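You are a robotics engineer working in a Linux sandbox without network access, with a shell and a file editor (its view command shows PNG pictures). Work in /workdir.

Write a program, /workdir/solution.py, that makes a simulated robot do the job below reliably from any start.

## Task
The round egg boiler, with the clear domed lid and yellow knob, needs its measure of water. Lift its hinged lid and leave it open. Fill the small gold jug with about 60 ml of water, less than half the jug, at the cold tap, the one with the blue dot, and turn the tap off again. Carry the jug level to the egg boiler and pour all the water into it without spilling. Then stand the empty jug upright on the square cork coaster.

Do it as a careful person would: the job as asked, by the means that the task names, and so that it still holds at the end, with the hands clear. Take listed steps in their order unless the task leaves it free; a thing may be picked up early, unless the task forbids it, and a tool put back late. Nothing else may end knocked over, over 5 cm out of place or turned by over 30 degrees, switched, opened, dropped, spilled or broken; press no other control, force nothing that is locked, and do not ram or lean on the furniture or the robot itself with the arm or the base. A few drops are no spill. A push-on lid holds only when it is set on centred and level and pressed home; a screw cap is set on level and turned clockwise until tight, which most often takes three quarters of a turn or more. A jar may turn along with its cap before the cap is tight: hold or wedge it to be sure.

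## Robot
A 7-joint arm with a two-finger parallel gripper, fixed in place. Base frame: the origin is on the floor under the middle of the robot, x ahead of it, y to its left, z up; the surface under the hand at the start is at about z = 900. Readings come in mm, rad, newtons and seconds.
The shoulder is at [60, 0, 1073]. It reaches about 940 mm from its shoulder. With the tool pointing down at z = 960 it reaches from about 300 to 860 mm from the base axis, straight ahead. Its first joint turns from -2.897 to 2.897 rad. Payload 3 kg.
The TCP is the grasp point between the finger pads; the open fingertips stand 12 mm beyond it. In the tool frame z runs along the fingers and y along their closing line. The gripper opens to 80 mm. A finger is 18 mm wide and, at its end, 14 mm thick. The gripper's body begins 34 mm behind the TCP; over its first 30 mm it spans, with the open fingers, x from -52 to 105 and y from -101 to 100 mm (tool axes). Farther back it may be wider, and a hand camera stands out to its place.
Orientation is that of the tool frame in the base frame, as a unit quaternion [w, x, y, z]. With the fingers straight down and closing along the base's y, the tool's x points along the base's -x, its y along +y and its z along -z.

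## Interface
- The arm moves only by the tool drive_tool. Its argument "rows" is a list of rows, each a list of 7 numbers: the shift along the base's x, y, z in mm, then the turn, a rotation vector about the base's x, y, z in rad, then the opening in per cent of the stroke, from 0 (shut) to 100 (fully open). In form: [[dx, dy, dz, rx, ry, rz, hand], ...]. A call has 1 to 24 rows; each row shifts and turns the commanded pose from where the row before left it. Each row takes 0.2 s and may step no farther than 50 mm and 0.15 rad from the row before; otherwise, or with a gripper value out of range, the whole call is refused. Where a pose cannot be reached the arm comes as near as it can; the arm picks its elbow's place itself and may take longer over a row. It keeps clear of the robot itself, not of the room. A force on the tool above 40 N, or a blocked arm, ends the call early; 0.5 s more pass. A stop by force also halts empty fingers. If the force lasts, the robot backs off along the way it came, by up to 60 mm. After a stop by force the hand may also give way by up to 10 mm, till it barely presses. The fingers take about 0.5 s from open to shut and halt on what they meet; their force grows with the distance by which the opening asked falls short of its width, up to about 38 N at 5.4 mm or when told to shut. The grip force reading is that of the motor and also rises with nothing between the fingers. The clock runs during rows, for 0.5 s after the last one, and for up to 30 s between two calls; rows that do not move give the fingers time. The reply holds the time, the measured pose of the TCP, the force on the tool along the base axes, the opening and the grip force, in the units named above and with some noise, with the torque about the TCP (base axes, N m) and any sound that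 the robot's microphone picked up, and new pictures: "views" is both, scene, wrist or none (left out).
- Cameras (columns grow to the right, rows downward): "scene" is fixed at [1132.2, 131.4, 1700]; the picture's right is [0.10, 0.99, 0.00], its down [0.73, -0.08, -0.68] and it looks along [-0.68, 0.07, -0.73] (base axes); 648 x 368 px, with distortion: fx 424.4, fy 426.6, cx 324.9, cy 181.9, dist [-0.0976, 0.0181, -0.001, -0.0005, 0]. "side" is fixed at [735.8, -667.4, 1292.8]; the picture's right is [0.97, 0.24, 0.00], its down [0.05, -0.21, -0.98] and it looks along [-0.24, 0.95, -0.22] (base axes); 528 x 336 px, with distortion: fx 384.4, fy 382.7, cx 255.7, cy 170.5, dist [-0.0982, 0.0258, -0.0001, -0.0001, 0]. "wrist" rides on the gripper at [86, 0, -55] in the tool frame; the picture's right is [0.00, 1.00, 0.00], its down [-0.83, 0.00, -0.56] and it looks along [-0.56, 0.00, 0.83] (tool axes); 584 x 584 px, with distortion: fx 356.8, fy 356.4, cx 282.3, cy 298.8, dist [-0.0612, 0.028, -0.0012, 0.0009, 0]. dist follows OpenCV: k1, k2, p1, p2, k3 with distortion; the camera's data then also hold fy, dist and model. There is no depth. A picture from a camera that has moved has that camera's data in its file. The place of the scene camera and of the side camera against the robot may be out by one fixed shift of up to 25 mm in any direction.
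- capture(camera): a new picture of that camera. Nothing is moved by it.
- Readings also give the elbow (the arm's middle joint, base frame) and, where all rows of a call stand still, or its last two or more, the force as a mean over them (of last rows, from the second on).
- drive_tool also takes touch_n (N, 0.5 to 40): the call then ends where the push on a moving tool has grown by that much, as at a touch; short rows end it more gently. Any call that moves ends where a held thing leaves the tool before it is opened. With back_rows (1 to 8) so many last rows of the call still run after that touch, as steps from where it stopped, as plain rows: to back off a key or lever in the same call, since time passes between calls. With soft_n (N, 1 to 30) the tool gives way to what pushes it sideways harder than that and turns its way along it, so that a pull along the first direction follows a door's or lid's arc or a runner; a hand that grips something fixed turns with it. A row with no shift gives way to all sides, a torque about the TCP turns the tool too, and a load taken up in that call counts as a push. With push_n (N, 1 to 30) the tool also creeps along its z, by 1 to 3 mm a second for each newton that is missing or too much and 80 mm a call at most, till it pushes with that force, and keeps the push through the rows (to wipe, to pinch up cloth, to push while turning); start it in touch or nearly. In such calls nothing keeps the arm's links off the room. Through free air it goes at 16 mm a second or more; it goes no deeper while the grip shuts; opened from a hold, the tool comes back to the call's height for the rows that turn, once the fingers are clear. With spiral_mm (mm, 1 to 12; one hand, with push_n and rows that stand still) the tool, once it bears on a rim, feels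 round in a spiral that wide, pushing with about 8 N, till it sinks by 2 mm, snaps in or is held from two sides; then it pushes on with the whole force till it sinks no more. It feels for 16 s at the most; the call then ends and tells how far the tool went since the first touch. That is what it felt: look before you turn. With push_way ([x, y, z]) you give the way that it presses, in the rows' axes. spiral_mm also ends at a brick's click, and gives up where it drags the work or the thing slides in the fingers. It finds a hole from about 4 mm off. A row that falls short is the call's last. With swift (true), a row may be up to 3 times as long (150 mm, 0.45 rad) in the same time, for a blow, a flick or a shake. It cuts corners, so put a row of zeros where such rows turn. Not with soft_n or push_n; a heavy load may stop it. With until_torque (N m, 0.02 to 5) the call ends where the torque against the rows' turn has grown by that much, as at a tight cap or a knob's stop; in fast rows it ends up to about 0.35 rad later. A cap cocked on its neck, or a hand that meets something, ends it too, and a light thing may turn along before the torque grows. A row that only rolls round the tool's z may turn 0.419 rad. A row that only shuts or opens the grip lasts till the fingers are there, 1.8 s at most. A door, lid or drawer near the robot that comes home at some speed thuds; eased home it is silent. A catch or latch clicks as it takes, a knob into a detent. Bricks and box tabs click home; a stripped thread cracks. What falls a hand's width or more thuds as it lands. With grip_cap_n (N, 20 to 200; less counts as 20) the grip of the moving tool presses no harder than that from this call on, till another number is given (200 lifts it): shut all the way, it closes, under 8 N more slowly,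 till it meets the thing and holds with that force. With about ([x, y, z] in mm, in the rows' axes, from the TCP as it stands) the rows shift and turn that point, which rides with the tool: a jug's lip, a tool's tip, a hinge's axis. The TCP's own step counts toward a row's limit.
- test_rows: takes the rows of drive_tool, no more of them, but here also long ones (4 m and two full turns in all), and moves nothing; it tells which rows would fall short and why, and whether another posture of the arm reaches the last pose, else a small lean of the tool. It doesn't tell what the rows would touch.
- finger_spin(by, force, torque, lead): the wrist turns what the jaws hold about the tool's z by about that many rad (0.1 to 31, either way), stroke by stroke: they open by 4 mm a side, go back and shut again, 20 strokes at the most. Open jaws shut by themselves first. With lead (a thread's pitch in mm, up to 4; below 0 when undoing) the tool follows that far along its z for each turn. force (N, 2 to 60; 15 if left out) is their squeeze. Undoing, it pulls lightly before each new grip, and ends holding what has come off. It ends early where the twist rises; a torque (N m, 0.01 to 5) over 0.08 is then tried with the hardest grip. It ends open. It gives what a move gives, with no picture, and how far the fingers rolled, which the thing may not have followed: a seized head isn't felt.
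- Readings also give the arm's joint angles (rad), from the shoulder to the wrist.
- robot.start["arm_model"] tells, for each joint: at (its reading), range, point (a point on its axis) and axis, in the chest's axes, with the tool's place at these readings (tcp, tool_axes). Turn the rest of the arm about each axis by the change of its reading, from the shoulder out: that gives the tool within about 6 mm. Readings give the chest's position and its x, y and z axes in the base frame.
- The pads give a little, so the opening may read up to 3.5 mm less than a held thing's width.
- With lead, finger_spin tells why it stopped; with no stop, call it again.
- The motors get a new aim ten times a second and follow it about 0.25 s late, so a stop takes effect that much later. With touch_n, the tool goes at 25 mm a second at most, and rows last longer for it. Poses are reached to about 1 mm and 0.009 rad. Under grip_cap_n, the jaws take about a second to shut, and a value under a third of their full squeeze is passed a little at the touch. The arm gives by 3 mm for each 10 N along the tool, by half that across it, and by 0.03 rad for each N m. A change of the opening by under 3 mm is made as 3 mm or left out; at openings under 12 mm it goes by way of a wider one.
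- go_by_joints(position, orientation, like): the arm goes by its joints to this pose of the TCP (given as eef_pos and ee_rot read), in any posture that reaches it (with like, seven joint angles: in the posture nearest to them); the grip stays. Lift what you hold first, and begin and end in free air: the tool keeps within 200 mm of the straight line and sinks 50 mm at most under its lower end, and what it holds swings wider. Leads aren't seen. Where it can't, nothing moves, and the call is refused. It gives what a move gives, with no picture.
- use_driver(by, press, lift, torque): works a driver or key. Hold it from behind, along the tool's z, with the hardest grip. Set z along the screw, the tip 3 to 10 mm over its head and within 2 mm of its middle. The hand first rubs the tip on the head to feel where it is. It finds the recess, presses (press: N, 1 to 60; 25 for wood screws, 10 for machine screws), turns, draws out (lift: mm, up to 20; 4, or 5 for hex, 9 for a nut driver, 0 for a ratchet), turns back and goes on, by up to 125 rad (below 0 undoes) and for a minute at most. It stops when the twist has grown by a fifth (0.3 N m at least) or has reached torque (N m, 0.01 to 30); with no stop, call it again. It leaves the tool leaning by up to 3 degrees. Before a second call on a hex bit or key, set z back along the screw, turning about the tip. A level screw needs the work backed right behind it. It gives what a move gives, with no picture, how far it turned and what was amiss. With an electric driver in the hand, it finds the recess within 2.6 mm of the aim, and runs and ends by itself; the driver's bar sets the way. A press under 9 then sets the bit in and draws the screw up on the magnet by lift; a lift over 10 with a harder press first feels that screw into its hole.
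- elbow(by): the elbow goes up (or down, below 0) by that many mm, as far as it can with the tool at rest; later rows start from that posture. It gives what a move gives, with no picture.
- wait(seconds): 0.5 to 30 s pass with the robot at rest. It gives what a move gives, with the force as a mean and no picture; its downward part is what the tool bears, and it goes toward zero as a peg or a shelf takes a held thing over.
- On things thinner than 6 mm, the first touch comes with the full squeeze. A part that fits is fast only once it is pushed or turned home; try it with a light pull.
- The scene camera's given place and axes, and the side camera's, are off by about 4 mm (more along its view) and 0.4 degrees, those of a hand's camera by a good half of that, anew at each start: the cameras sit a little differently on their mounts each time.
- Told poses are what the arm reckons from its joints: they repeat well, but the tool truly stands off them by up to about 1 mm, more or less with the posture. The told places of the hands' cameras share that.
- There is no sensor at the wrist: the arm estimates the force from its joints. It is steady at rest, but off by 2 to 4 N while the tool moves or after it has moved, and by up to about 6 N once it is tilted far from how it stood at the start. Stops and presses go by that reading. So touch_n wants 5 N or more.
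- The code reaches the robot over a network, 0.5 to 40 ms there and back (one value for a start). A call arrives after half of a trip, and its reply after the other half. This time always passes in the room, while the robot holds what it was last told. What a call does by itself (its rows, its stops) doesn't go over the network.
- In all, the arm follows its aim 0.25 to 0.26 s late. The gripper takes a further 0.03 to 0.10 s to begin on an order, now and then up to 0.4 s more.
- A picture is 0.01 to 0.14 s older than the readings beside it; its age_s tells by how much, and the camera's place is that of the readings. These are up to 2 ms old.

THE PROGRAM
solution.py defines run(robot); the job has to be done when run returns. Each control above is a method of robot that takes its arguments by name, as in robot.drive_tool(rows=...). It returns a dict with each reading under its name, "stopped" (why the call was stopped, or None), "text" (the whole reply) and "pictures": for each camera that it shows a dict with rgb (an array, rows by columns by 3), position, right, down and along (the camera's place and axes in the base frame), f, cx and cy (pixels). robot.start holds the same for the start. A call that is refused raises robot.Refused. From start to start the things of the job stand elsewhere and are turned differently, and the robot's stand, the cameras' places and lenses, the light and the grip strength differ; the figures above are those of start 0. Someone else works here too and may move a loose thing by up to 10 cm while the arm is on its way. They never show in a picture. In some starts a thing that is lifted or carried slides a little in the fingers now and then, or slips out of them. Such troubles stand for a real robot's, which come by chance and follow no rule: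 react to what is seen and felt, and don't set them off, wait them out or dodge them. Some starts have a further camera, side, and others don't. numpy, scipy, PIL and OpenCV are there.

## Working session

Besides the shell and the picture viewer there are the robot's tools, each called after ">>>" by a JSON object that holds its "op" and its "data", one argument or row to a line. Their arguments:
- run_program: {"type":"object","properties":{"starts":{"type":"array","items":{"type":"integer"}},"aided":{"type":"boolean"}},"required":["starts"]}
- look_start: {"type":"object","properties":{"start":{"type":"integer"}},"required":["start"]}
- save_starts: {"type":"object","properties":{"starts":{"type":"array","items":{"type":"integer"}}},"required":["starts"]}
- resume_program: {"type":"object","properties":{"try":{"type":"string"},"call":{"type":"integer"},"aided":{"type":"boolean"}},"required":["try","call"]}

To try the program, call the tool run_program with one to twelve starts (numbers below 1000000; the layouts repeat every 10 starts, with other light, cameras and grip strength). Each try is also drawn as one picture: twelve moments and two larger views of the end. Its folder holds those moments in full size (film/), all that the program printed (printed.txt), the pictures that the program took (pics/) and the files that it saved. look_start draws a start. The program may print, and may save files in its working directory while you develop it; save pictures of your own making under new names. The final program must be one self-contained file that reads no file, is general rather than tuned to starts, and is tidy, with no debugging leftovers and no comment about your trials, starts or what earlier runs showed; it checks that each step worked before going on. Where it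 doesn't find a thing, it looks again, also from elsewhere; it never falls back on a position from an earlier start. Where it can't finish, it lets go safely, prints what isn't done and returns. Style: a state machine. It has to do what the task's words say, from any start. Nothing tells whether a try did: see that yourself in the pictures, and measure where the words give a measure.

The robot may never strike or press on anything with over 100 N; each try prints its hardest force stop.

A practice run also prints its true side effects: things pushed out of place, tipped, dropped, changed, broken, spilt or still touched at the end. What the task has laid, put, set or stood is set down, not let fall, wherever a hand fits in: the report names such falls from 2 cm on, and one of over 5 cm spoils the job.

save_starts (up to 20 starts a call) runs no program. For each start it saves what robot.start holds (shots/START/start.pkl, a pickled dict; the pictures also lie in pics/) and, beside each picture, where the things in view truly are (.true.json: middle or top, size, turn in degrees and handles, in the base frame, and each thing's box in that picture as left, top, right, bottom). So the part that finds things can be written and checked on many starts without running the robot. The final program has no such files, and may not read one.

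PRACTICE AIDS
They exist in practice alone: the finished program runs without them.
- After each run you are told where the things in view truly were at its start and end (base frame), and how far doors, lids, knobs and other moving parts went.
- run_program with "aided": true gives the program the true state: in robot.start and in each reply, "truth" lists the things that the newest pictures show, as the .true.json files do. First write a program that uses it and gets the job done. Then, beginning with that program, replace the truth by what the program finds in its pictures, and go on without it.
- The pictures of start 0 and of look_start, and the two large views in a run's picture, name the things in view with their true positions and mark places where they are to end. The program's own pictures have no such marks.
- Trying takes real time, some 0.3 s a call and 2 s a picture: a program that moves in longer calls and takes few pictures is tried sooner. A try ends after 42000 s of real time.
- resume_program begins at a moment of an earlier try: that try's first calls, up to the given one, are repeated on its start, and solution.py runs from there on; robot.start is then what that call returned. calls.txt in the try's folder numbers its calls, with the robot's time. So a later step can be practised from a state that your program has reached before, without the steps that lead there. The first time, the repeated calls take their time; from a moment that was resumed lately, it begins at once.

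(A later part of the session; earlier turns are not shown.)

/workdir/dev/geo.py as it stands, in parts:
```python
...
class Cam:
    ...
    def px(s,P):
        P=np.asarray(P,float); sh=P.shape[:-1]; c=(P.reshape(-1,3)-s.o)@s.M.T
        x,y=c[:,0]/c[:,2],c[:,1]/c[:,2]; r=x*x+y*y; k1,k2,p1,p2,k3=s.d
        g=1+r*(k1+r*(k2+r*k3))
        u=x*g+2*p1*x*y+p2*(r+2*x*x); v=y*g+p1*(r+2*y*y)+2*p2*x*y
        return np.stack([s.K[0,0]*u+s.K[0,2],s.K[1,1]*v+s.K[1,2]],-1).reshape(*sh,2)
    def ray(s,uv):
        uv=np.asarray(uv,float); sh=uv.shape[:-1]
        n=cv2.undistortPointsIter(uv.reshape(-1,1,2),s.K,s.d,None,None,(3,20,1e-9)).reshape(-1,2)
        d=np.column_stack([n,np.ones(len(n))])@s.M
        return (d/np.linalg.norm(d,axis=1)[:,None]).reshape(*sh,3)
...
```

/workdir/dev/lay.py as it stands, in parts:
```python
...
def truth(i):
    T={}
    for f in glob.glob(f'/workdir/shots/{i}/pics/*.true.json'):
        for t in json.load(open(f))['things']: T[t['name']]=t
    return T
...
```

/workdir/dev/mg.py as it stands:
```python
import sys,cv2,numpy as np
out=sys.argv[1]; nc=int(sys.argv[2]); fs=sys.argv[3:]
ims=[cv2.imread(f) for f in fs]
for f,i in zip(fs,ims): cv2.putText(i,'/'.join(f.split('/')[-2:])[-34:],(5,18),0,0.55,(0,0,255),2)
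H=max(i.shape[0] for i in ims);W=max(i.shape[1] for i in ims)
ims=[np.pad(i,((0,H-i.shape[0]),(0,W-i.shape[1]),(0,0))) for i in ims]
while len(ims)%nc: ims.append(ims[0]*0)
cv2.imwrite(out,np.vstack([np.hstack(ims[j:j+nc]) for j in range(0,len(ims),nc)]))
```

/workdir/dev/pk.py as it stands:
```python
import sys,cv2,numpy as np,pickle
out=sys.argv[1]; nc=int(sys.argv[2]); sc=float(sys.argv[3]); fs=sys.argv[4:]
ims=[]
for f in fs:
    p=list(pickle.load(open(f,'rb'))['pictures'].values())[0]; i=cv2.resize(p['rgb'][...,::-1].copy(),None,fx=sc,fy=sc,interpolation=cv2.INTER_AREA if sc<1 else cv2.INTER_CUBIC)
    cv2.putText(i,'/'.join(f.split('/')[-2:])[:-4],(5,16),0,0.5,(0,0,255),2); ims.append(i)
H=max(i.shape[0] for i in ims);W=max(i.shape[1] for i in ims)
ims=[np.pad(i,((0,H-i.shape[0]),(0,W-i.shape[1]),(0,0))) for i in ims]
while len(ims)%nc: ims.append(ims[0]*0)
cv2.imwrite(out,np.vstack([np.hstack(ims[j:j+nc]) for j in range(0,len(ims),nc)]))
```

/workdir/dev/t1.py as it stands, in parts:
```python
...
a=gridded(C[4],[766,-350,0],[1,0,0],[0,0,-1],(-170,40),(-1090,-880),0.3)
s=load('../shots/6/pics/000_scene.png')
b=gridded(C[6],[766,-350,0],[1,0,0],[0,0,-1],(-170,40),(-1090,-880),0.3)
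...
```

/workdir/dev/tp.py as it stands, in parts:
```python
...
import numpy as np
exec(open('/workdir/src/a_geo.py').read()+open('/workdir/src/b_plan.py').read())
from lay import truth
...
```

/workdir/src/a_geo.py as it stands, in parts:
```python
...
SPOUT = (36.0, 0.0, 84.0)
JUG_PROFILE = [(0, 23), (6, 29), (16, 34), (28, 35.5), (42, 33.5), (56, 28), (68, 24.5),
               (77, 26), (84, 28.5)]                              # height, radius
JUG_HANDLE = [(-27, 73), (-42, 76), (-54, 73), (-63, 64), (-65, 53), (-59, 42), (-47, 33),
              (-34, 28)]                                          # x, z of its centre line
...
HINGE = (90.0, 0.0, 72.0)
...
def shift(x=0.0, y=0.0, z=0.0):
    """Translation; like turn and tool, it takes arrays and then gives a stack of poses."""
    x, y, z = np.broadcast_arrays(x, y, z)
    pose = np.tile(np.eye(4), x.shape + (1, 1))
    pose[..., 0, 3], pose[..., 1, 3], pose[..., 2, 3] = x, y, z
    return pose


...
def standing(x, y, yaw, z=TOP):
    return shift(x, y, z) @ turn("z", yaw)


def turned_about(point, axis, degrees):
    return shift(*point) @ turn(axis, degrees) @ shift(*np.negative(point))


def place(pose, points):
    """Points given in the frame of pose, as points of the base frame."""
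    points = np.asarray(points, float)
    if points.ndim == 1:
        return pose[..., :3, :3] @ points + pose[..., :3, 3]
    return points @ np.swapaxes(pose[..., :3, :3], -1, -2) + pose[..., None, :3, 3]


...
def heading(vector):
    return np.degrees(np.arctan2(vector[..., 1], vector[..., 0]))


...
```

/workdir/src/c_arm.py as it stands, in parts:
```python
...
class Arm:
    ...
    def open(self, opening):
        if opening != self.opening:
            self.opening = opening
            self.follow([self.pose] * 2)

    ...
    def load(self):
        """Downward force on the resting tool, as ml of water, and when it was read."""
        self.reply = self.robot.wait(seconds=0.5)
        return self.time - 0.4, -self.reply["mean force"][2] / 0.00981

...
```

```bash
cd /workdir; for s in 21 25 26 27; do head -c 900 runs/017_start$s/printed.txt | head -8; cat runs/017_start$s/calls.txt | tr '\n' ';'; echo; done; ls runs/017_start21/film; python3 dev/mg.py dev/m.png 2 $(for s in 21 25 26 27; do ls runs/017_start$s/film/*scene* 2>/dev/null | tail -1; done)
```

```text
[   0.0] survey
  ! 6.0 drive_tool None ["out of reach, approached as far as the arm can: row 1 (row 1: the arm would meet the robot's body; short by 26.0 mm and 0.07 rad)"] [0.9, 0.2, -0.9]
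survey: the arm did not get there (out of reach)
  ! 7.3 drive_tool None ["out of reach, approached as far as the arm can: row 2 (row 2: the arm would meet the robot's body; short by 19.0 mm and 0.0 rad)"] [1.1, 0.9, -0.8]
Traceback (most recent call last):
  File "solution.py", line 570, in _swing
    self.reply = self.robot.go_by_joints(position=poses[-1, :3, 3].tolist(),
                 ~~~~~~~~~~~~~~~~~~~~~~~^^^^^^^^^^^^^^^^^^^^^^^^^^^^^^^^^^^^
1 0.1 s capture;2 5.1 s drive_tool;3 5.2 s capture;4 6.0 s drive_tool;5 7.3 s drive_tool;
[   0.0] survey
  ! 6.3 drive_tool None ["out of reach, approached as far as the arm can: row 2 (row 2: the arm would meet the robot's body; short by 21.0 mm and 0.052 rad)"] [1.4, 3.4, 0.5]
survey: the arm did not get there (out of reach)
  ! 7.0 drive_tool None ["out of reach, approached as far as the arm can: row 1 (row 1: the arm would meet the robot's body; short by 20.0 mm and 0.0 rad)"] [2.1, 3.3, 0.9]
Traceback (most recent call last):
  File "solution.py", line 570, in _swing
    self.reply = self.robot.go_by_joints(position=poses[-1, :3, 3].tolist(),
                 ~~~~~~~~~~~~~~~~~~~~~~~^^^^^^^^^^^^^^^^^^^^^^^^^^^^^^^^^^^^
1 0.1 s capture;2 4.3 s drive_tool;3 4.4 s capture;4 6.3 s drive_tool;5 7.0 s drive_tool;
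[   0.0] survey
  ! 6.1 drive_tool None ["out of reach, approached as far as the arm can: row 6 (row 6: the arm would meet the robot's body; short by 11.0 mm and 0.017 rad)"] [-0.5, 0.8, 1.7]
survey: the arm did not get there (out of reach)
  ! 6.8 drive_tool None ["out of reach, approached as far as the arm can: row 1 (row 1: the arm would meet the robot's body; short by 20.0 mm and 0.0 rad)"] [-0.3, 0.7, 1.7]
Traceback (most recent call last):
  File "solution.py", line 570, in _swing
    self.reply = self.robot.go_by_joints(position=poses[-1, :3, 3].tolist(),
                 ~~~~~~~~~~~~~~~~~~~~~~~^^^^^^^^^^^^^^^^^^^^^^^^^^^^^^^^^^^^
1 0.1 s capture;2 2.8 s go_by_joints;3 2.8 s capture;4 6.1 s drive_tool;5 6.8 s drive_tool;
[   0.0] survey
  ! 7.1 drive_tool None ["out of reach, approached as far as the arm can: row 11 (row 11: the arm would meet the robot's body; short by 11.0 mm and 0.017 rad)"] [-0.2, 0.2, -0.6]
survey: the arm did not get there (out of reach)
  ! 7.9 drive_tool None ["out of reach, approached as far as the arm can: row 1 (row 1: the arm would meet the robot's body; short by 20.0 mm and 0.0 rad)"] [-0.3, 0.2, -0.6]
Traceback (most recent call last):
  File "solution.py", line 570, in _swing
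    self.reply = self.robot.go_by_joints(position=poses[-1, :3, 3].tolist(),
                 ~~~~~~~~~~~~~~~~~~~~~~~^^^^^^^^^^^^^^^^^^^^^^^^^^^^^^^^^^^^
1 0.1 s capture;2 2.5 s go_by_joints;3 2.6 s capture;4 7.1 s drive_tool;5 7.9 s drive_tool;
00_0s.png
01_0s.png
02_0s.png
03_5s.png
04_5s.png
05_5s.png
06_5s.png
07_5s.png
08_5s.png
09_7s.png
10_7s.png
11_7s.pngTraceback (most recent call last):
  File "/workdir/dev/mg.py", line 5, in <module>
    H=max(i.shape[0] for i in ims);W=max(i.shape[1] for i in ims)
ValueError: max() iterable argument is empty
```

```bash
cd /workdir; python3 dev/mg.py dev/m.png 2 $(for s in 21 25 26 27; do ls runs/017_start$s/film/11*; done); python3 - <<'E'
import pickle,glob,numpy as np
for s in (21,25,26,27):
    for f in sorted(glob.glob(f'runs/017_start{s}/*.pkl')):
        r=pickle.load(open(f,'rb')); print(s,r['joint angles'],r['elbow'],r['eef_pos'])
E
```

```text
Traceback (most recent call last):
  File "<stdin>", line 4, in <module>
KeyError: 'joint angles'
```

View /workdir/dev/m.png

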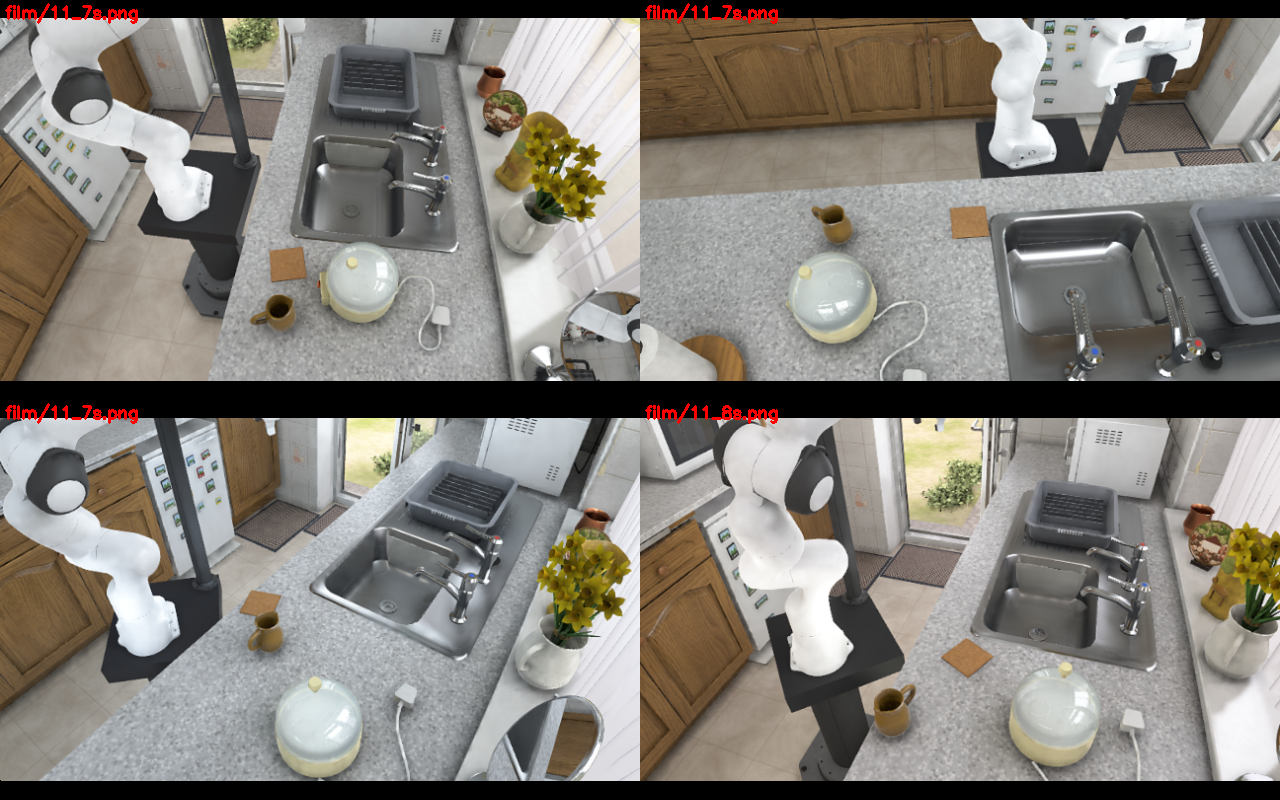

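```bash
cd /workdir; cat > dev/mast.py <<'E'
import sys; sys.path.insert(0,'dev')
from geo import *
ims=[]
for d in ['runs/017_start21','runs/017_start25','runs/017_start26','runs/017_start27','runs/017_start23','runs/017_start20']:
    c=load(d+'/pics/000_scene.png'); im=c.rgb[...,::-1].copy()
    for (x,y),col in (((-100,190),(0,0,255)),):
        for z in range(700,1700,100):
            p=c.px(np.array([x,y,z],float)); cv2.circle(im,tuple(np.int32(p)),2,col,-1)
    for x in range(0,648,50): cv2.putText(im,str(x),(x,10),0,.35,(255,0,0),1); cv2.line(im,(x,10),(x,20),(255,0,0))
    for y in range(0,368,50): cv2.putText(im,str(y),(12,y+4),0,.35,(255,0,0),1); cv2.line(im,(0,y),(10,y),(255,0,0))
    ims.append(cv2.resize(im,(648,368))); print(d,c.o,c.rgb.shape)
cv2.imwrite('dev/m.png',np.vstack([np.hstack(ims[i:i+2]) for i in (0,2,4)]))
E
python3 dev/mast.py
```

```text
runs/017_start21 [ 710.2  549.9 1752.7] (368, 648, 3)
runs/017_start25 [ 289.3  971.2 1788.2] (368, 648, 3)
runs/017_start26 [ 960.8  358.4 1702.3] (368, 648, 3)
runs/017_start27 [ 970.7  -39.4 1638.2] (368, 648, 3)
runs/017_start23 [ 844.8 -314.3 1839.3] (368, 648, 3)
runs/017_start20 [1169.2 -206.6 1550.8] (368, 648, 3)
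```

View /workdir/dev/m.png

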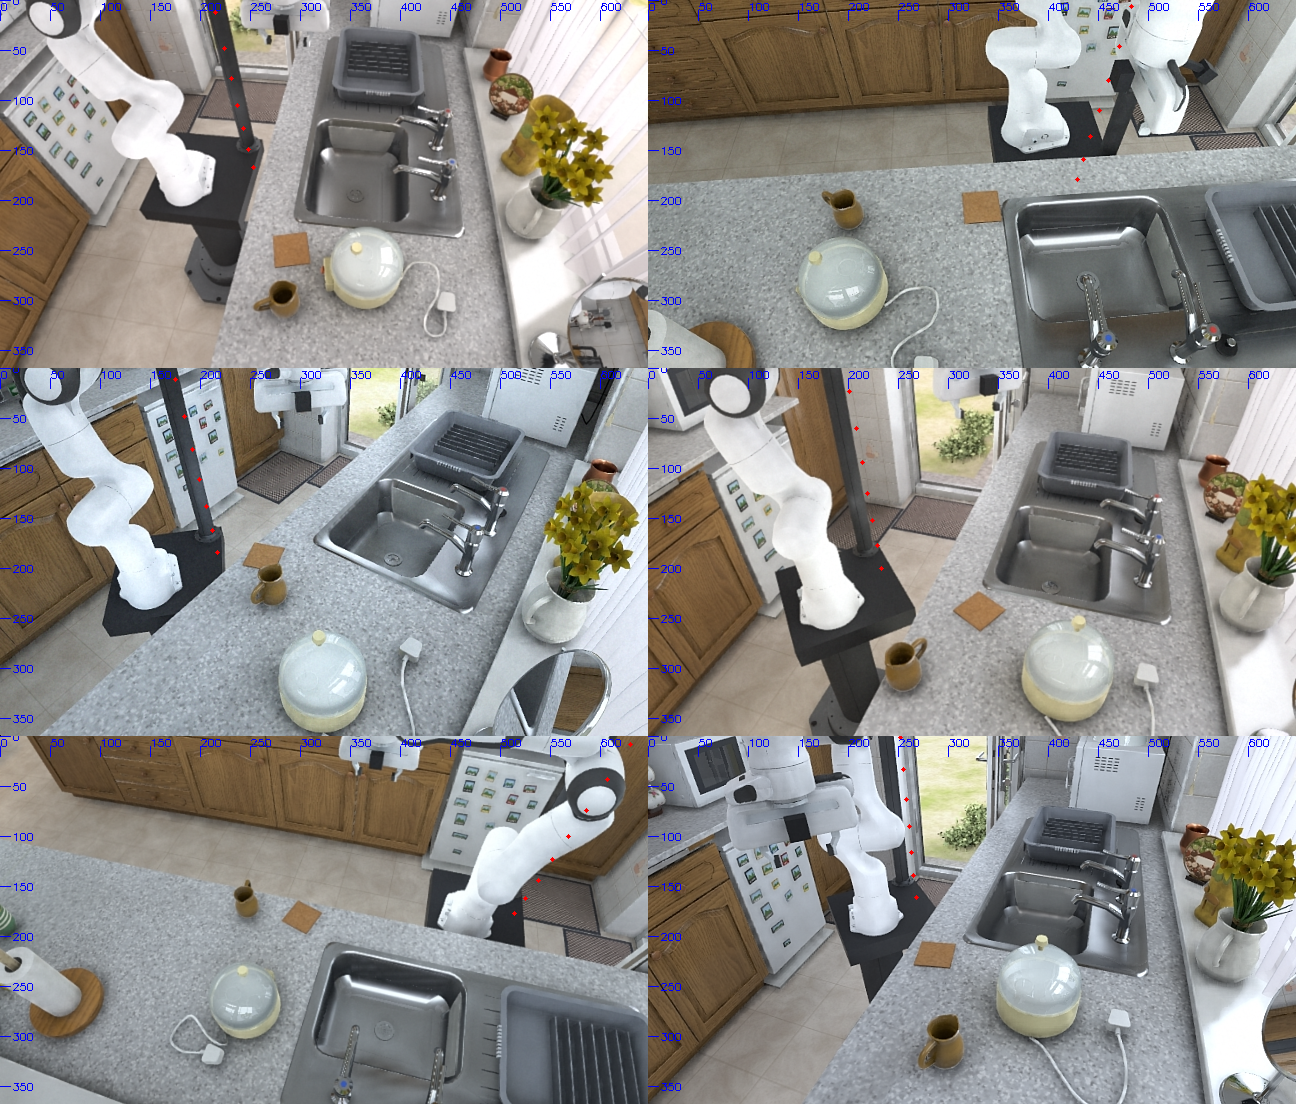

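```bash
cd /workdir; python3 - <<'E'
import sys; sys.path.insert(0,'dev')
from geo import *
A=[];b=[]
for d,uv in (('21',(235,100)),('25',(468,125)),('26',(193,110)),('27',(206,120))):
    c=load(f'runs/017_start{d}/pics/000_scene.png')
    g=c.rgb[uv[1]].astype(float).mean(1); xs=[x for x in range(uv[0]-16,uv[0]+17) if g[x]<85 and np.ptp(c.rgb[uv[1],x].astype(int))<22]; print(d,xs)
    r=c.ray(uv)[:2]; n=np.array([-r[1],r[0]])/np.linalg.norm(r); A.append(n); b.append(n@c.o[:2])
p=np.linalg.lstsq(np.array(A),np.array(b),rcond=None)[0]; print(p,np.array(A)@p-b)
E
python3 - <<'E'
import pickle,numpy as np
for i in range(10):
    s=pickle.load(open(f'/workdir/shots/{i}/start.pkl','rb')); print(i,s['joint angles'],s['elbow'],s['chest position'])
print(s['arm_model'])
E
grep -n "" runs/017_start29/calls.txt | sed -n 85,115p | tr '\n' ';'; python3 dev/pk.py dev/m.png 4 0.75 $(ls runs/017_start29/*.pkl | sed -n '26,41p')
```

```text
21 [231, 232, 233, 234, 235, 236, 237, 238, 239, 240, 241, 242, 243, 244, 245]
25 [460, 461, 462, 463, 464, 465, 466, 467, 468, 469, 470, 471, 472, 473, 474, 475, 476, 477, 478, 479]
26 [185, 186, 187, 188, 189, 190, 191, 192, 193, 200, 201]
27 [197, 198, 199, 200, 201, 202, 203, 204, 205, 206, 207, 208, 209, 210, 211, 212, 213]
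[-172.43641644  160.73827533] [-7.71824732  5.1044856  -1.26254375  5.82193061]
0 [-0.152, -0.276, -0.045, 1.799, -0.012, 1.62, -0.195] [53.0, -3.1, 1399.1] [0.2, 0.2, 1073.0]
1 [1.337, -0.225, 0.054, 1.693, 0.012, 1.674, 1.391] [57.9, 11.0, 1399.0] [0.0, -0.0, 1073.0]
2 [0.829, -0.257, 0.054, 1.707, 0.014, 1.691, 0.881] [56.1, 2.1, 1400.0] [-0.1, 0.1, 1073.0]
3 [-0.892, -0.445, -0.073, 1.881, -0.031, 1.707, -0.963] [16.2, 43.8, 1394.0] [0.1, -0.0, 1072.8]
4 [0.002, -0.449, 0.056, 1.813, 0.023, 1.778, 0.058] [-2.9, 4.1, 1393.1] [-0.0, 0.1, 1073.1]
5 [0.684, -0.321, 0.991, 1.78, 0.267, 1.543, 1.641] [-28.0, 16.9, 1387.1] [-0.1, -0.0, 1073.2]
6 [0.562, -0.457, 0.098, 1.815, 0.044, 1.782, 0.66] [-0.0, -28.1, 1392.9] [-0.0, 0.2, 1073.0]
7 [-0.009, -0.515, 0.005, 2.026, 0.005, 1.63, -0.002] [-24.0, 1.0, 1389.2] [0.0, -0.2, 1073.0]
8 [0.41, -0.25, 0.026, 1.707, 0.007, 1.684, 0.44] [61.0, 3.1, 1399.9] [0.0, -0.1, 1073.0]
9 [-0.291, -0.229, -0.332, 1.702, -0.073, 1.655, -0.621] [57.0, -27.0, 1398.0] [-0.2, 0.1, 1072.9]
{'at': [-0.29199, -0.22811, -0.33196, 1.70205, -0.074, 1.6551, -0.62186], 'range': [[-2.86234, 2.86234], [-1.72788, 1.72788], [-2.86234, 2.86234], [0.10472, 3.03687], [-2.86234, 2.86234], [-0.57596, 3.12414], [-3.64774, 2.07694]], 'point': [[60.0, 0.0, 0.0], [60.0, 0.0, 0.0], [-8.4, 20.6, 307.8], [56.6, -27.1, 325.5], [358.3, -250.9, 439.9], [358.3, -250.9, 439.9], [429.9, -302.2, 332.9]], 'axis': [[0.0, 0.0, 1.0], [0.2878, 0.9577, 0.0], [-0.2165, 0.0651, 0.9741], [0.5761, 0.814, 0.0737], [0.8097, -0.5807, 0.0844], [0.5828, 0.8126, 0.0001], [0.0003, -0.0001, -1.0]], 'slides': [False, False, False, False, False, False, False], 'tcp': [429.9, -302.2, 232.9], 'tool_axes': [[-1.0, 0.0002, -0.0003], [0.0002, 1.0, -0.0001], [0.0003, -0.0001, -1.0]]}
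85:85 104.3 s drive_tool;86:86 104.3 s capture;87:87 105.5 s drive_tool;88:88 106.8 s drive_tool;89:89 107.9 s drive_tool;90:90 110.0 s go_by_joints;91:91 110.1 s capture;92:92 113.2 s drive_tool;93:93 115.3 s go_by_joints;94:94 116.0 s drive_tool;95:95 116.0 s capture;96:96 117.2 s drive_tool;97:97 117.2 s capture;98:98 118.2 s drive_tool;99:99 118.2 s capture;100:100 119.3 s drive_tool;101:101 119.4 s capture;102:102 120.7 s drive_tool;103:103 123.0 s drive_tool;104:104 123.0 s capture;105:105 128.3 s drive_tool;106:106 128.3 s capture;107:107 129.5 s drive_tool;108:108 130.6 s drive_tool;109:109 131.6 s wait;110:110 132.6 s wait;111:111 133.7 s wait;112:112 134.8 s drive_tool;113:113 135.9 s drive_tool;114:114 137.6 s drive_tool;115:115 137.6 s capture;
```

View /workdir/dev/m.png

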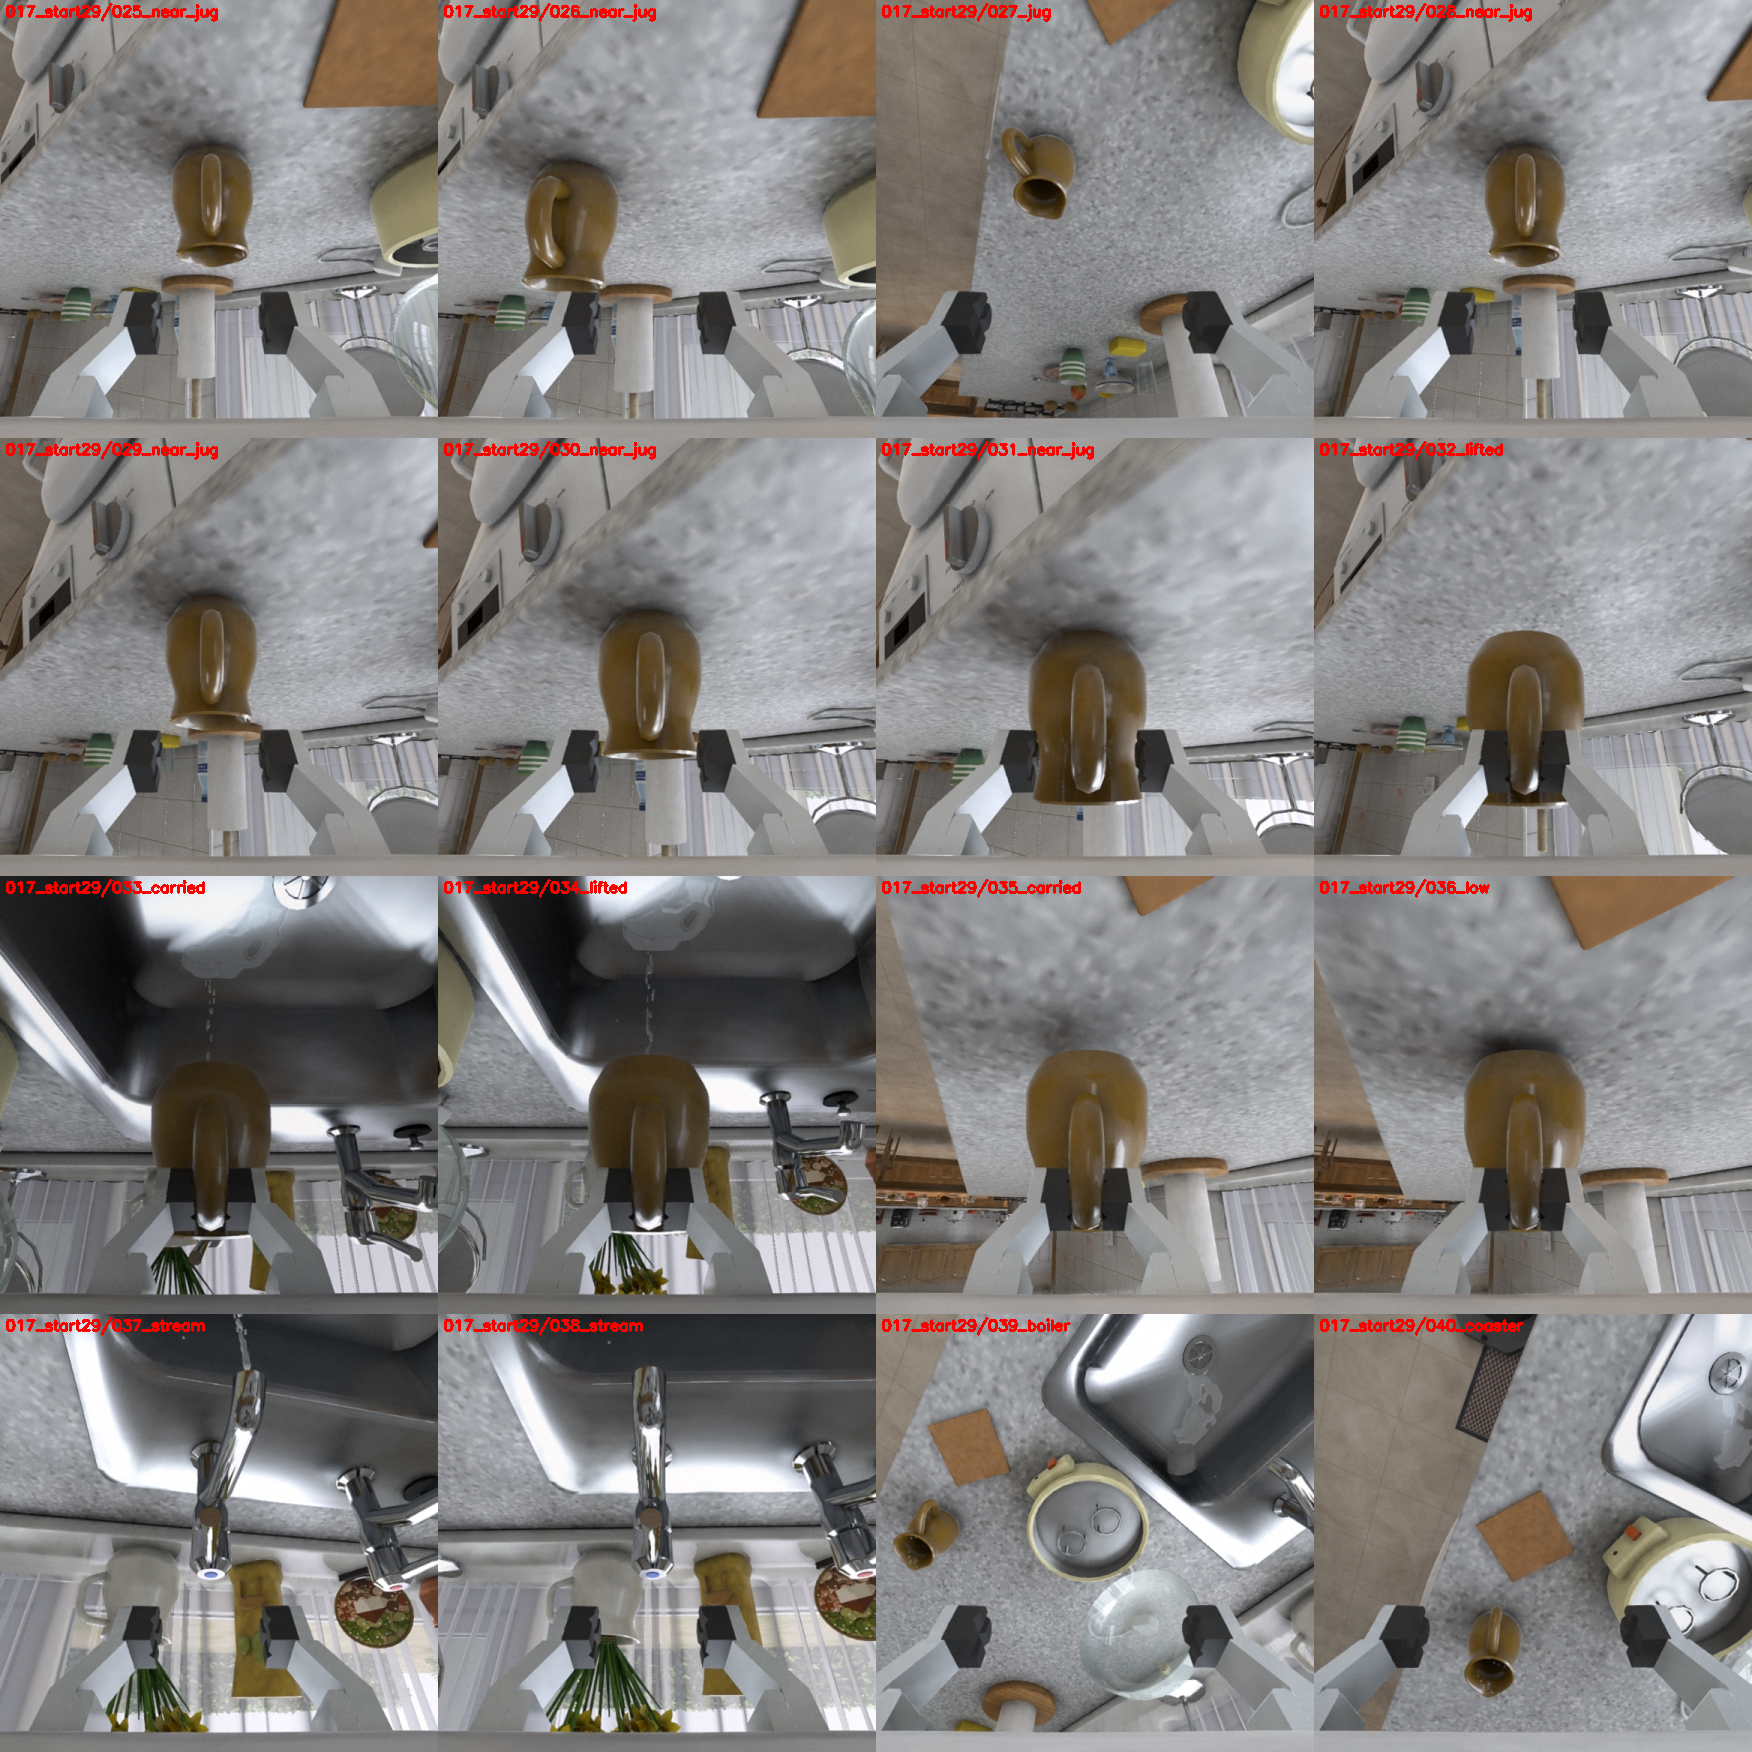

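```bash
cd /workdir; cat > solution.py <<'E'
def run(robot):
    for i in range(12):
        r = robot.wait(seconds=0.5)
        j = [t for t in r.get("truth", []) if "jug" in t["name"]]
        print(r["t"], r["mean force"], r["torque"], r["grip_width"], r["eef_pos"], round(-r["mean force"][2] / 0.00981, 1))
        if i % 3 == 0:
            j = [t for t in robot.capture(camera="wrist").get("truth", []) if "jug" in t["name"]]; print("   ", j)
E
python3 - <<'E'
import pickle,glob
for f in sorted(glob.glob('/workdir/runs/017_start29/*.pkl'))[30:42]:
    r=pickle.load(open(f,'rb')); print(f[-18:],[(t['centre'],t['tilt'],t['foot_top_z']) for t in r['truth'] if 'jug' in t['name']])
print(r.keys())
E
```

```text
9/030_near_jug.pkl [([307.0, -787.0, 943.0], 0, [900.0, 986.0])]
9/031_near_jug.pkl [([307.0, -787.0, 943.0], 0, [900.0, 986.0])]
t29/032_lifted.pkl [([307.0, -787.0, 1038.0], 0, [995.0, 1081.0])]
29/033_carried.pkl [([541.0, -350.0, 984.0], 4, [937.0, 1030.0])]
t29/034_lifted.pkl [([540.0, -350.0, 1033.0], 8, [984.0, 1083.0])]
29/035_carried.pkl [([347.0, -729.0, 972.0], 11, [920.0, 1025.0])]
tart29/036_low.pkl [([347.0, -729.0, 952.0], 11, [900.0, 1004.0])]
t29/037_stream.pkl [([345.0, -720.0, 943.0], 0, [900.0, 986.0]), ([982.0, -446.0, 999.0], 0, [930.0, 1068.0])]
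t29/038_stream.pkl [([345.0, -720.0, 943.0], 0, [900.0, 986.0]), ([982.0, -446.0, 999.0], 0, [930.0, 1068.0])]
t29/039_boiler.pkl [([345.0, -720.0, 943.0], 0, [900.0, 986.0])]
29/040_coaster.pkl [([345.0, -720.0, 943.0], 0, [900.0, 986.0])]
tart29/041_jug.pkl [([345.0, -720.0, 943.0], 0, [900.0, 986.0])]
dict_keys(['stopped', 'text', 'taken', 'truth', 'pictures', 'tag', 'world', 'grip'])
```

>>> {"op": "resume_program", "data": {
  "try": "runs/017_start29",
  "call": 108,
  "aided": true
}}

```text
start 29: the program ran to its end; ended at 143 s after 16 calls; force stops 0; side effects: gilt cream jug is still touched; picture: runs/018_start29/film.png
truly, at the start (base frame, mm): egg boiler lid middle [527.0, -568.0, 1014.0], turned to -0.0 degrees (shut 0.0, open 95.0); gilt cream jug middle [371.0, -813.0, 943.0], turned -179.0 degrees; egg boiler middle [523.0, -566.0, 935.0], turned -105.0 degrees; cork coaster middle [333.0, -596.0, 902.0], turned 143.0 degrees
truly, at the end (base frame, mm): egg boiler lid middle [662.0, -604.0, 1058.0], turned to 94.8 degrees (shut 0.0, open 95.0); gilt cream jug middle [607.0, -350.0, 913.0], turned 180.0 degrees; egg boiler middle [523.0, -567.0, 935.0], turned -105.0 degrees; cork coaster middle [333.0, -596.0, 902.0], turned 143.0 degrees; cold tap middle [755.0, -352.0, 1035.0], turned to 9.5 degrees (shut 0.0, open 90.0); egg boiler switch middle [436.0, -531.0, 932.0], turned to 0.0 degrees (shut 0.0, open 18.0); hot tap middle [761.0, -160.0, 1035.0], turned to 0.0 degrees (shut 0.0, open 90.0); sink plug middle [770.0, -60.0, 918.0], turned 0.0 degrees; egg boiler cord middle [696.0, -696.0, 909.0]; egg boiler plug middle [761.0, -667.0, 920.0], turned -2.0 degrees; white flower jug middle [982.0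, -446.0, 999.0], turned -122.0 degrees
truly, parts that move: egg boiler lid turns from 0 (shut) to 95 (open) degrees: -0 at the start, -0 to 94.8 on the way, 94.8 at the end; hot tap turns from 0 (shut) to 90 (open) degrees: 0 at the start, 0 to 0 on the way, 0 at the end; window microwave power dial turns from 0 (shut) to 180 (open) degrees: 180 at the start, 180 to 180 on the way, 180 at the end; cold tap turns from 0 (shut) to 90 (open) degrees: 0 at the start, 0 to 9.5 on the way, 9.5 at the end; third net curtain turns from -4 (shut) to 80 (open) degrees: -0 at the start, -0 to -0 on the way, -0 at the end; egg boiler switch turns from 0 (shut) to 18 (open) degrees: 0 at the start, 0 to 0 on the way, 0 at the end; soap drawer slides from 0 (shut) to 180 (open) mm: 0 at the start, 0 to 0 on the way, 0 at the end; round mirror turns from -25 (shut) to 15 (open) degrees: -0 at the start, -0 to -0 on the way, -0 at the end
131.6 [-4.33, -2.49, -1.56] [0.05, -0.26, 0.25] 11.6 [576.2, -350.0, 944.3] 159.0
    [{'name': 'gilt cream jug', 'centre': [607.0, -350.0, 913.0], 'size': [107.0, 71.0, 86.0], 'yaw': 180.0, 'tilt': 4, 'foot_top_z': [867.0, 960.0], 'handles': [[562.0, -350.0, 932.0]]}, {'name': 'white flower jug', 'centre': [982.0, -446.0, 999.0], 'size': [164.0, 127.0, 138.0], 'yaw': -122.0, 'tilt': 0, 'foot_top_z': [930.0, 1068.0], 'handles': [[943.0, -508.0, 1023.0]]}]
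132.7 [-4.19, -2.57, -2.03] [0.05, -0.25, 0.25] 11.6 [576.2, -350.0, 944.2] 206.9
133.7 [-4.2, -2.56, -2.11] [0.05, -0.25, 0.25] 11.6 [576.2, -350.0, 944.2] 215.1
134.8 [-4.2, -2.57, -2.17] [0.05, -0.25, 0.25] 11.6 [576.2, -350.0, 944.2] 221.2
    [{'name': 'gilt cream jug', 'centre': [607.0, -350.0, 913.0], 'size': [107.0, 71.0, 86.0], 'yaw': 180.0, 'tilt': 4, 'foot_top_z': [867.0, 960.0], 'handles': [[562.0, -350.0, 932.0]]}, {'name': 'white flower jug', 'centre': [982.0, -446.0, 999.0], 'size': [164.0, 127.0, 138.0], 'yaw': -122.0, 'tilt': 0, 'foot_top_z': [930.0, 1068.0], 'handles': [[943.0, -508.0, 1023.0]]}]
135.8 [-4.19, -2.57, -2.22] [0.04, -0.25, 0.25] 11.6 [576.2, -350.0, 944.2] 226.3
136.8 [-4.18, -2.56, -2.28] [0.04, -0.25, 0.25] 11.6 [576.2, -350.0, 944.2] 232.4
137.9 [-4.18, -2.56, -2.35] [0.05, -0.24, 0.24] 11.6 [576.2, -350.0, 944.1] 239.6
    [{'name': 'gilt cream jug', 'centre': [607.0, -350.0, 913.0], 'size': [107.0, 71.0, 86.0], 'yaw': 180.0, 'tilt': 4, 'foot_top_z': [867.0, 960.0], 'handles': [[562.0, -350.0, 932.0]]}, {'name': 'white flower jug', 'centre': [982.0, -446.0, 999.0], 'size': [164.0, 127.0, 138.0], 'yaw': -122.0, 'tilt': 0, 'foot_top_z': [930.0, 1068.0], 'handles': [[943.0, -508.0, 1023.0]]}]
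138.9 [-4.18, -2.56, -2.42] [0.05, -0.24, 0.25] 11.6 [576.2, -350.0, 944.1] 246.7
139.9 [-4.18, -2.56, -2.48] [0.05, -0.23, 0.26] 11.6 [576.2, -350.0, 944.1] 252.8
141.0 [-4.17, -2.56, -2.54] [0.06, -0.23, 0.26] 11.6 [576.2, -350.0, 944.1] 258.9
    [{'name': 'gilt cream jug', 'centre': [607.0, -350.0, 913.0], 'size': [107.0, 71.0, 86.0], 'yaw': 180.0, 'tilt': 4, 'foot_top_z': [867.0, 960.0], 'handles': [[562.0, -350.0, 931.0]]}, {'name': 'white flower jug', 'centre': [982.0, -446.0, 999.0], 'size': [164.0, 127.0, 138.0], 'yaw': -122.0, 'tilt': 0, 'foot_top_z': [930.0, 1068.0], 'handles': [[943.0, -508.0, 1023.0]]}]
142.0 [-4.18, -2.57, -2.6] [0.04, -0.23, 0.26] 11.6 [576.2, -350.0, 944.0] 265.0
143.1 [-4.17, -2.56, -2.65] [0.05, -0.23, 0.26] 11.6 [576.2, -350.0, 944.0] 270.1
```

```bash
cd /workdir; cat > dev/data.py <<'E'
import sys,glob,pickle,json,os; sys.path.insert(0,'/workdir/dev')
import numpy as np, cv2
exec(open('/workdir/src/a_geo.py').read()+open('/workdir/src/b_plan.py').read())
np.set_printoptions(precision=2,suppress=True,linewidth=200)
def poses(T):
    w={}
    if 'gilt cream jug' in T:
        j=T['gilt cream jug']; w['jug']=standing(*j['centre'][:2],j['yaw']+180,j['foot_top_z'][0])@shift(17.5); w['tilt']=j['tilt']
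    if 'egg boiler lid' in T:
        l=T['egg boiler lid']; w['boiler']=standing(*l['pivot'][:2],heading(np.array(l['axis']))-90)@shift(-90); w['lid']=l['now']
    if 'cork coaster' in T:
        c=T['cork coaster']; w['coaster']=standing(*c['centre'][:2],c['yaw'],c['foot_top_z'][0])
    if 'cold tap' in T:
        t=T['cold tap']; w['taps']=standing(*t['pivot'][:2],45*round((heading(np.subtract(t['pivot'],t['handles'][0]))-t['now'])/45)); w['lever']=t['now']
    return w
def frames(pat='01[2-9]_*',tags=None):
    for d in sorted(glob.glob('/workdir/runs/'+pat)):
        T={}
        for f in sorted(glob.glob(d+'/[0-9][0-9][0-9]_*.pkl')):
            r=pickle.load(open(f,'rb'))
            if 'tag' not in r: continue
            for t in r.get('truth',[]): T[t['name']]=t
            if 'wrist' not in r['pictures'] or (tags and r['tag'] not in tags): continue
            yield f[14:-4], r['pictures']['wrist'], poses(T), {t['name'] for t in r.get('truth',[])}, r
def shots():
    from lay import truth
    for i in sorted(int(x) for x in os.listdir('/workdir/shots')):
        s=pickle.load(open(f'/workdir/shots/{i}/start.pkl','rb'))
        seen={t['name'] for t in json.load(open(f'/workdir/shots/{i}/pics/000_wrist.true.json'))['things']}
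        yield f'shot{i}', s['pictures']['wrist'], poses(truth(i)), seen, s
def sheet(ims,nc,out='/workdir/dev/m.png'):
    H=max(i.shape[0] for i in ims);W=max(i.shape[1] for i in ims)
    ims=[np.pad(i,((0,H-i.shape[0]),(0,W-i.shape[1]),(0,0))) for i in ims]
    while len(ims)%nc: ims.append(ims[0]*0)
    cv2.imwrite(out,np.vstack([np.hstack(ims[j:j+nc]) for j in range(0,len(ims),nc)]))
def label(im,s):
    im=np.ascontiguousarray(im)
    for k,l in enumerate(s.split('\n')): cv2.putText(im,l,(3,13+14*k),0,.42,(0,0,0),3); cv2.putText(im,l,(3,13+14*k),0,.42,(0,255,255),1)
    return im
E
cat > dev/ov.py <<'E'
exec(open('/workdir/dev/data.py').read())
from geo import Cam
def ring(r,z,x=0,n=32):
    a=np.linspace(0,2*np.pi,n+1); return np.c_[x+r*np.cos(a),r*np.sin(a),np.full(n+1,z)]
want=['016_start4/012_jug','017_start29/026_near_jug','017_start29/027_jug','016_start4/018_near_jug','016_start4/032_near_jug','017_start29/039_boiler','016_start4/005_boiler','016_start4/007_near_boiler','016_start4/010_lid','016_start4/011_lid','016_start4/043_water','017_start29/040_coaster']
ims=[]
F={n:(p,w) for n,p,w,seen,r in frames() if n in want}
for n in want:
    p,w=F[n]; c=Cam(p); S=3; im=cv2.resize(c.rgb[...,::-1].copy(),None,fx=S,fy=S,interpolation=cv2.INTER_CUBIC)
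    def line(P,col=(255,0,0)): cv2.polylines(im,[np.int32((c.px(P)+.5)*S)],False,col,1,cv2.LINE_AA)
    if 'jug' in n or 'near_jug' in n:
        J=w['jug']
        for z,r in JUG_PROFILE: line(place(J,ring(r,z)))
        line(place(J,[(x,0,z) for x,z in JUG_HANDLE]),(0,0,255)); line(place(J,[(28,0,84),SPOUT]),(0,0,255)); ctr=place(J,(0,0,43))
    else:
        B=w['boiler']; L=B@turned_about(HINGE,'y',w['lid'])
        for z,r in ((0,85),(70,85),(70,77)): line(place(B,ring(r,z)))
        for z,r in ((72,85),(100,80),(125,60),(140,30)): line(place(L,ring(r,z)),(0,160,0))
        for z in (154,166): line(place(L,ring(12,z,-28)),(0,0,255))
        for z in (5,50): line(place(B,[(-75,-38,z),(-97,-38,z),(-97,38,z),(-75,38,z)]),(255,0,255))
        line(place(B,ring(4,32,-97)),(0,0,255)); ctr=place(B,(10,0,90))
    u,v=np.int32(c.px(ctr)*S); h=290 if 'jug' in n else 420
    im=np.pad(im,((500,500),(500,500),(0,0)))[v+500-h:v+500+h,u+500-h:u+500+h]
    ims.append(label(cv2.resize(im,(500,500),interpolation=cv2.INTER_AREA),n))
sheet(ims,4)
E
python3 dev/ov.py
```

```text
(no output)
```

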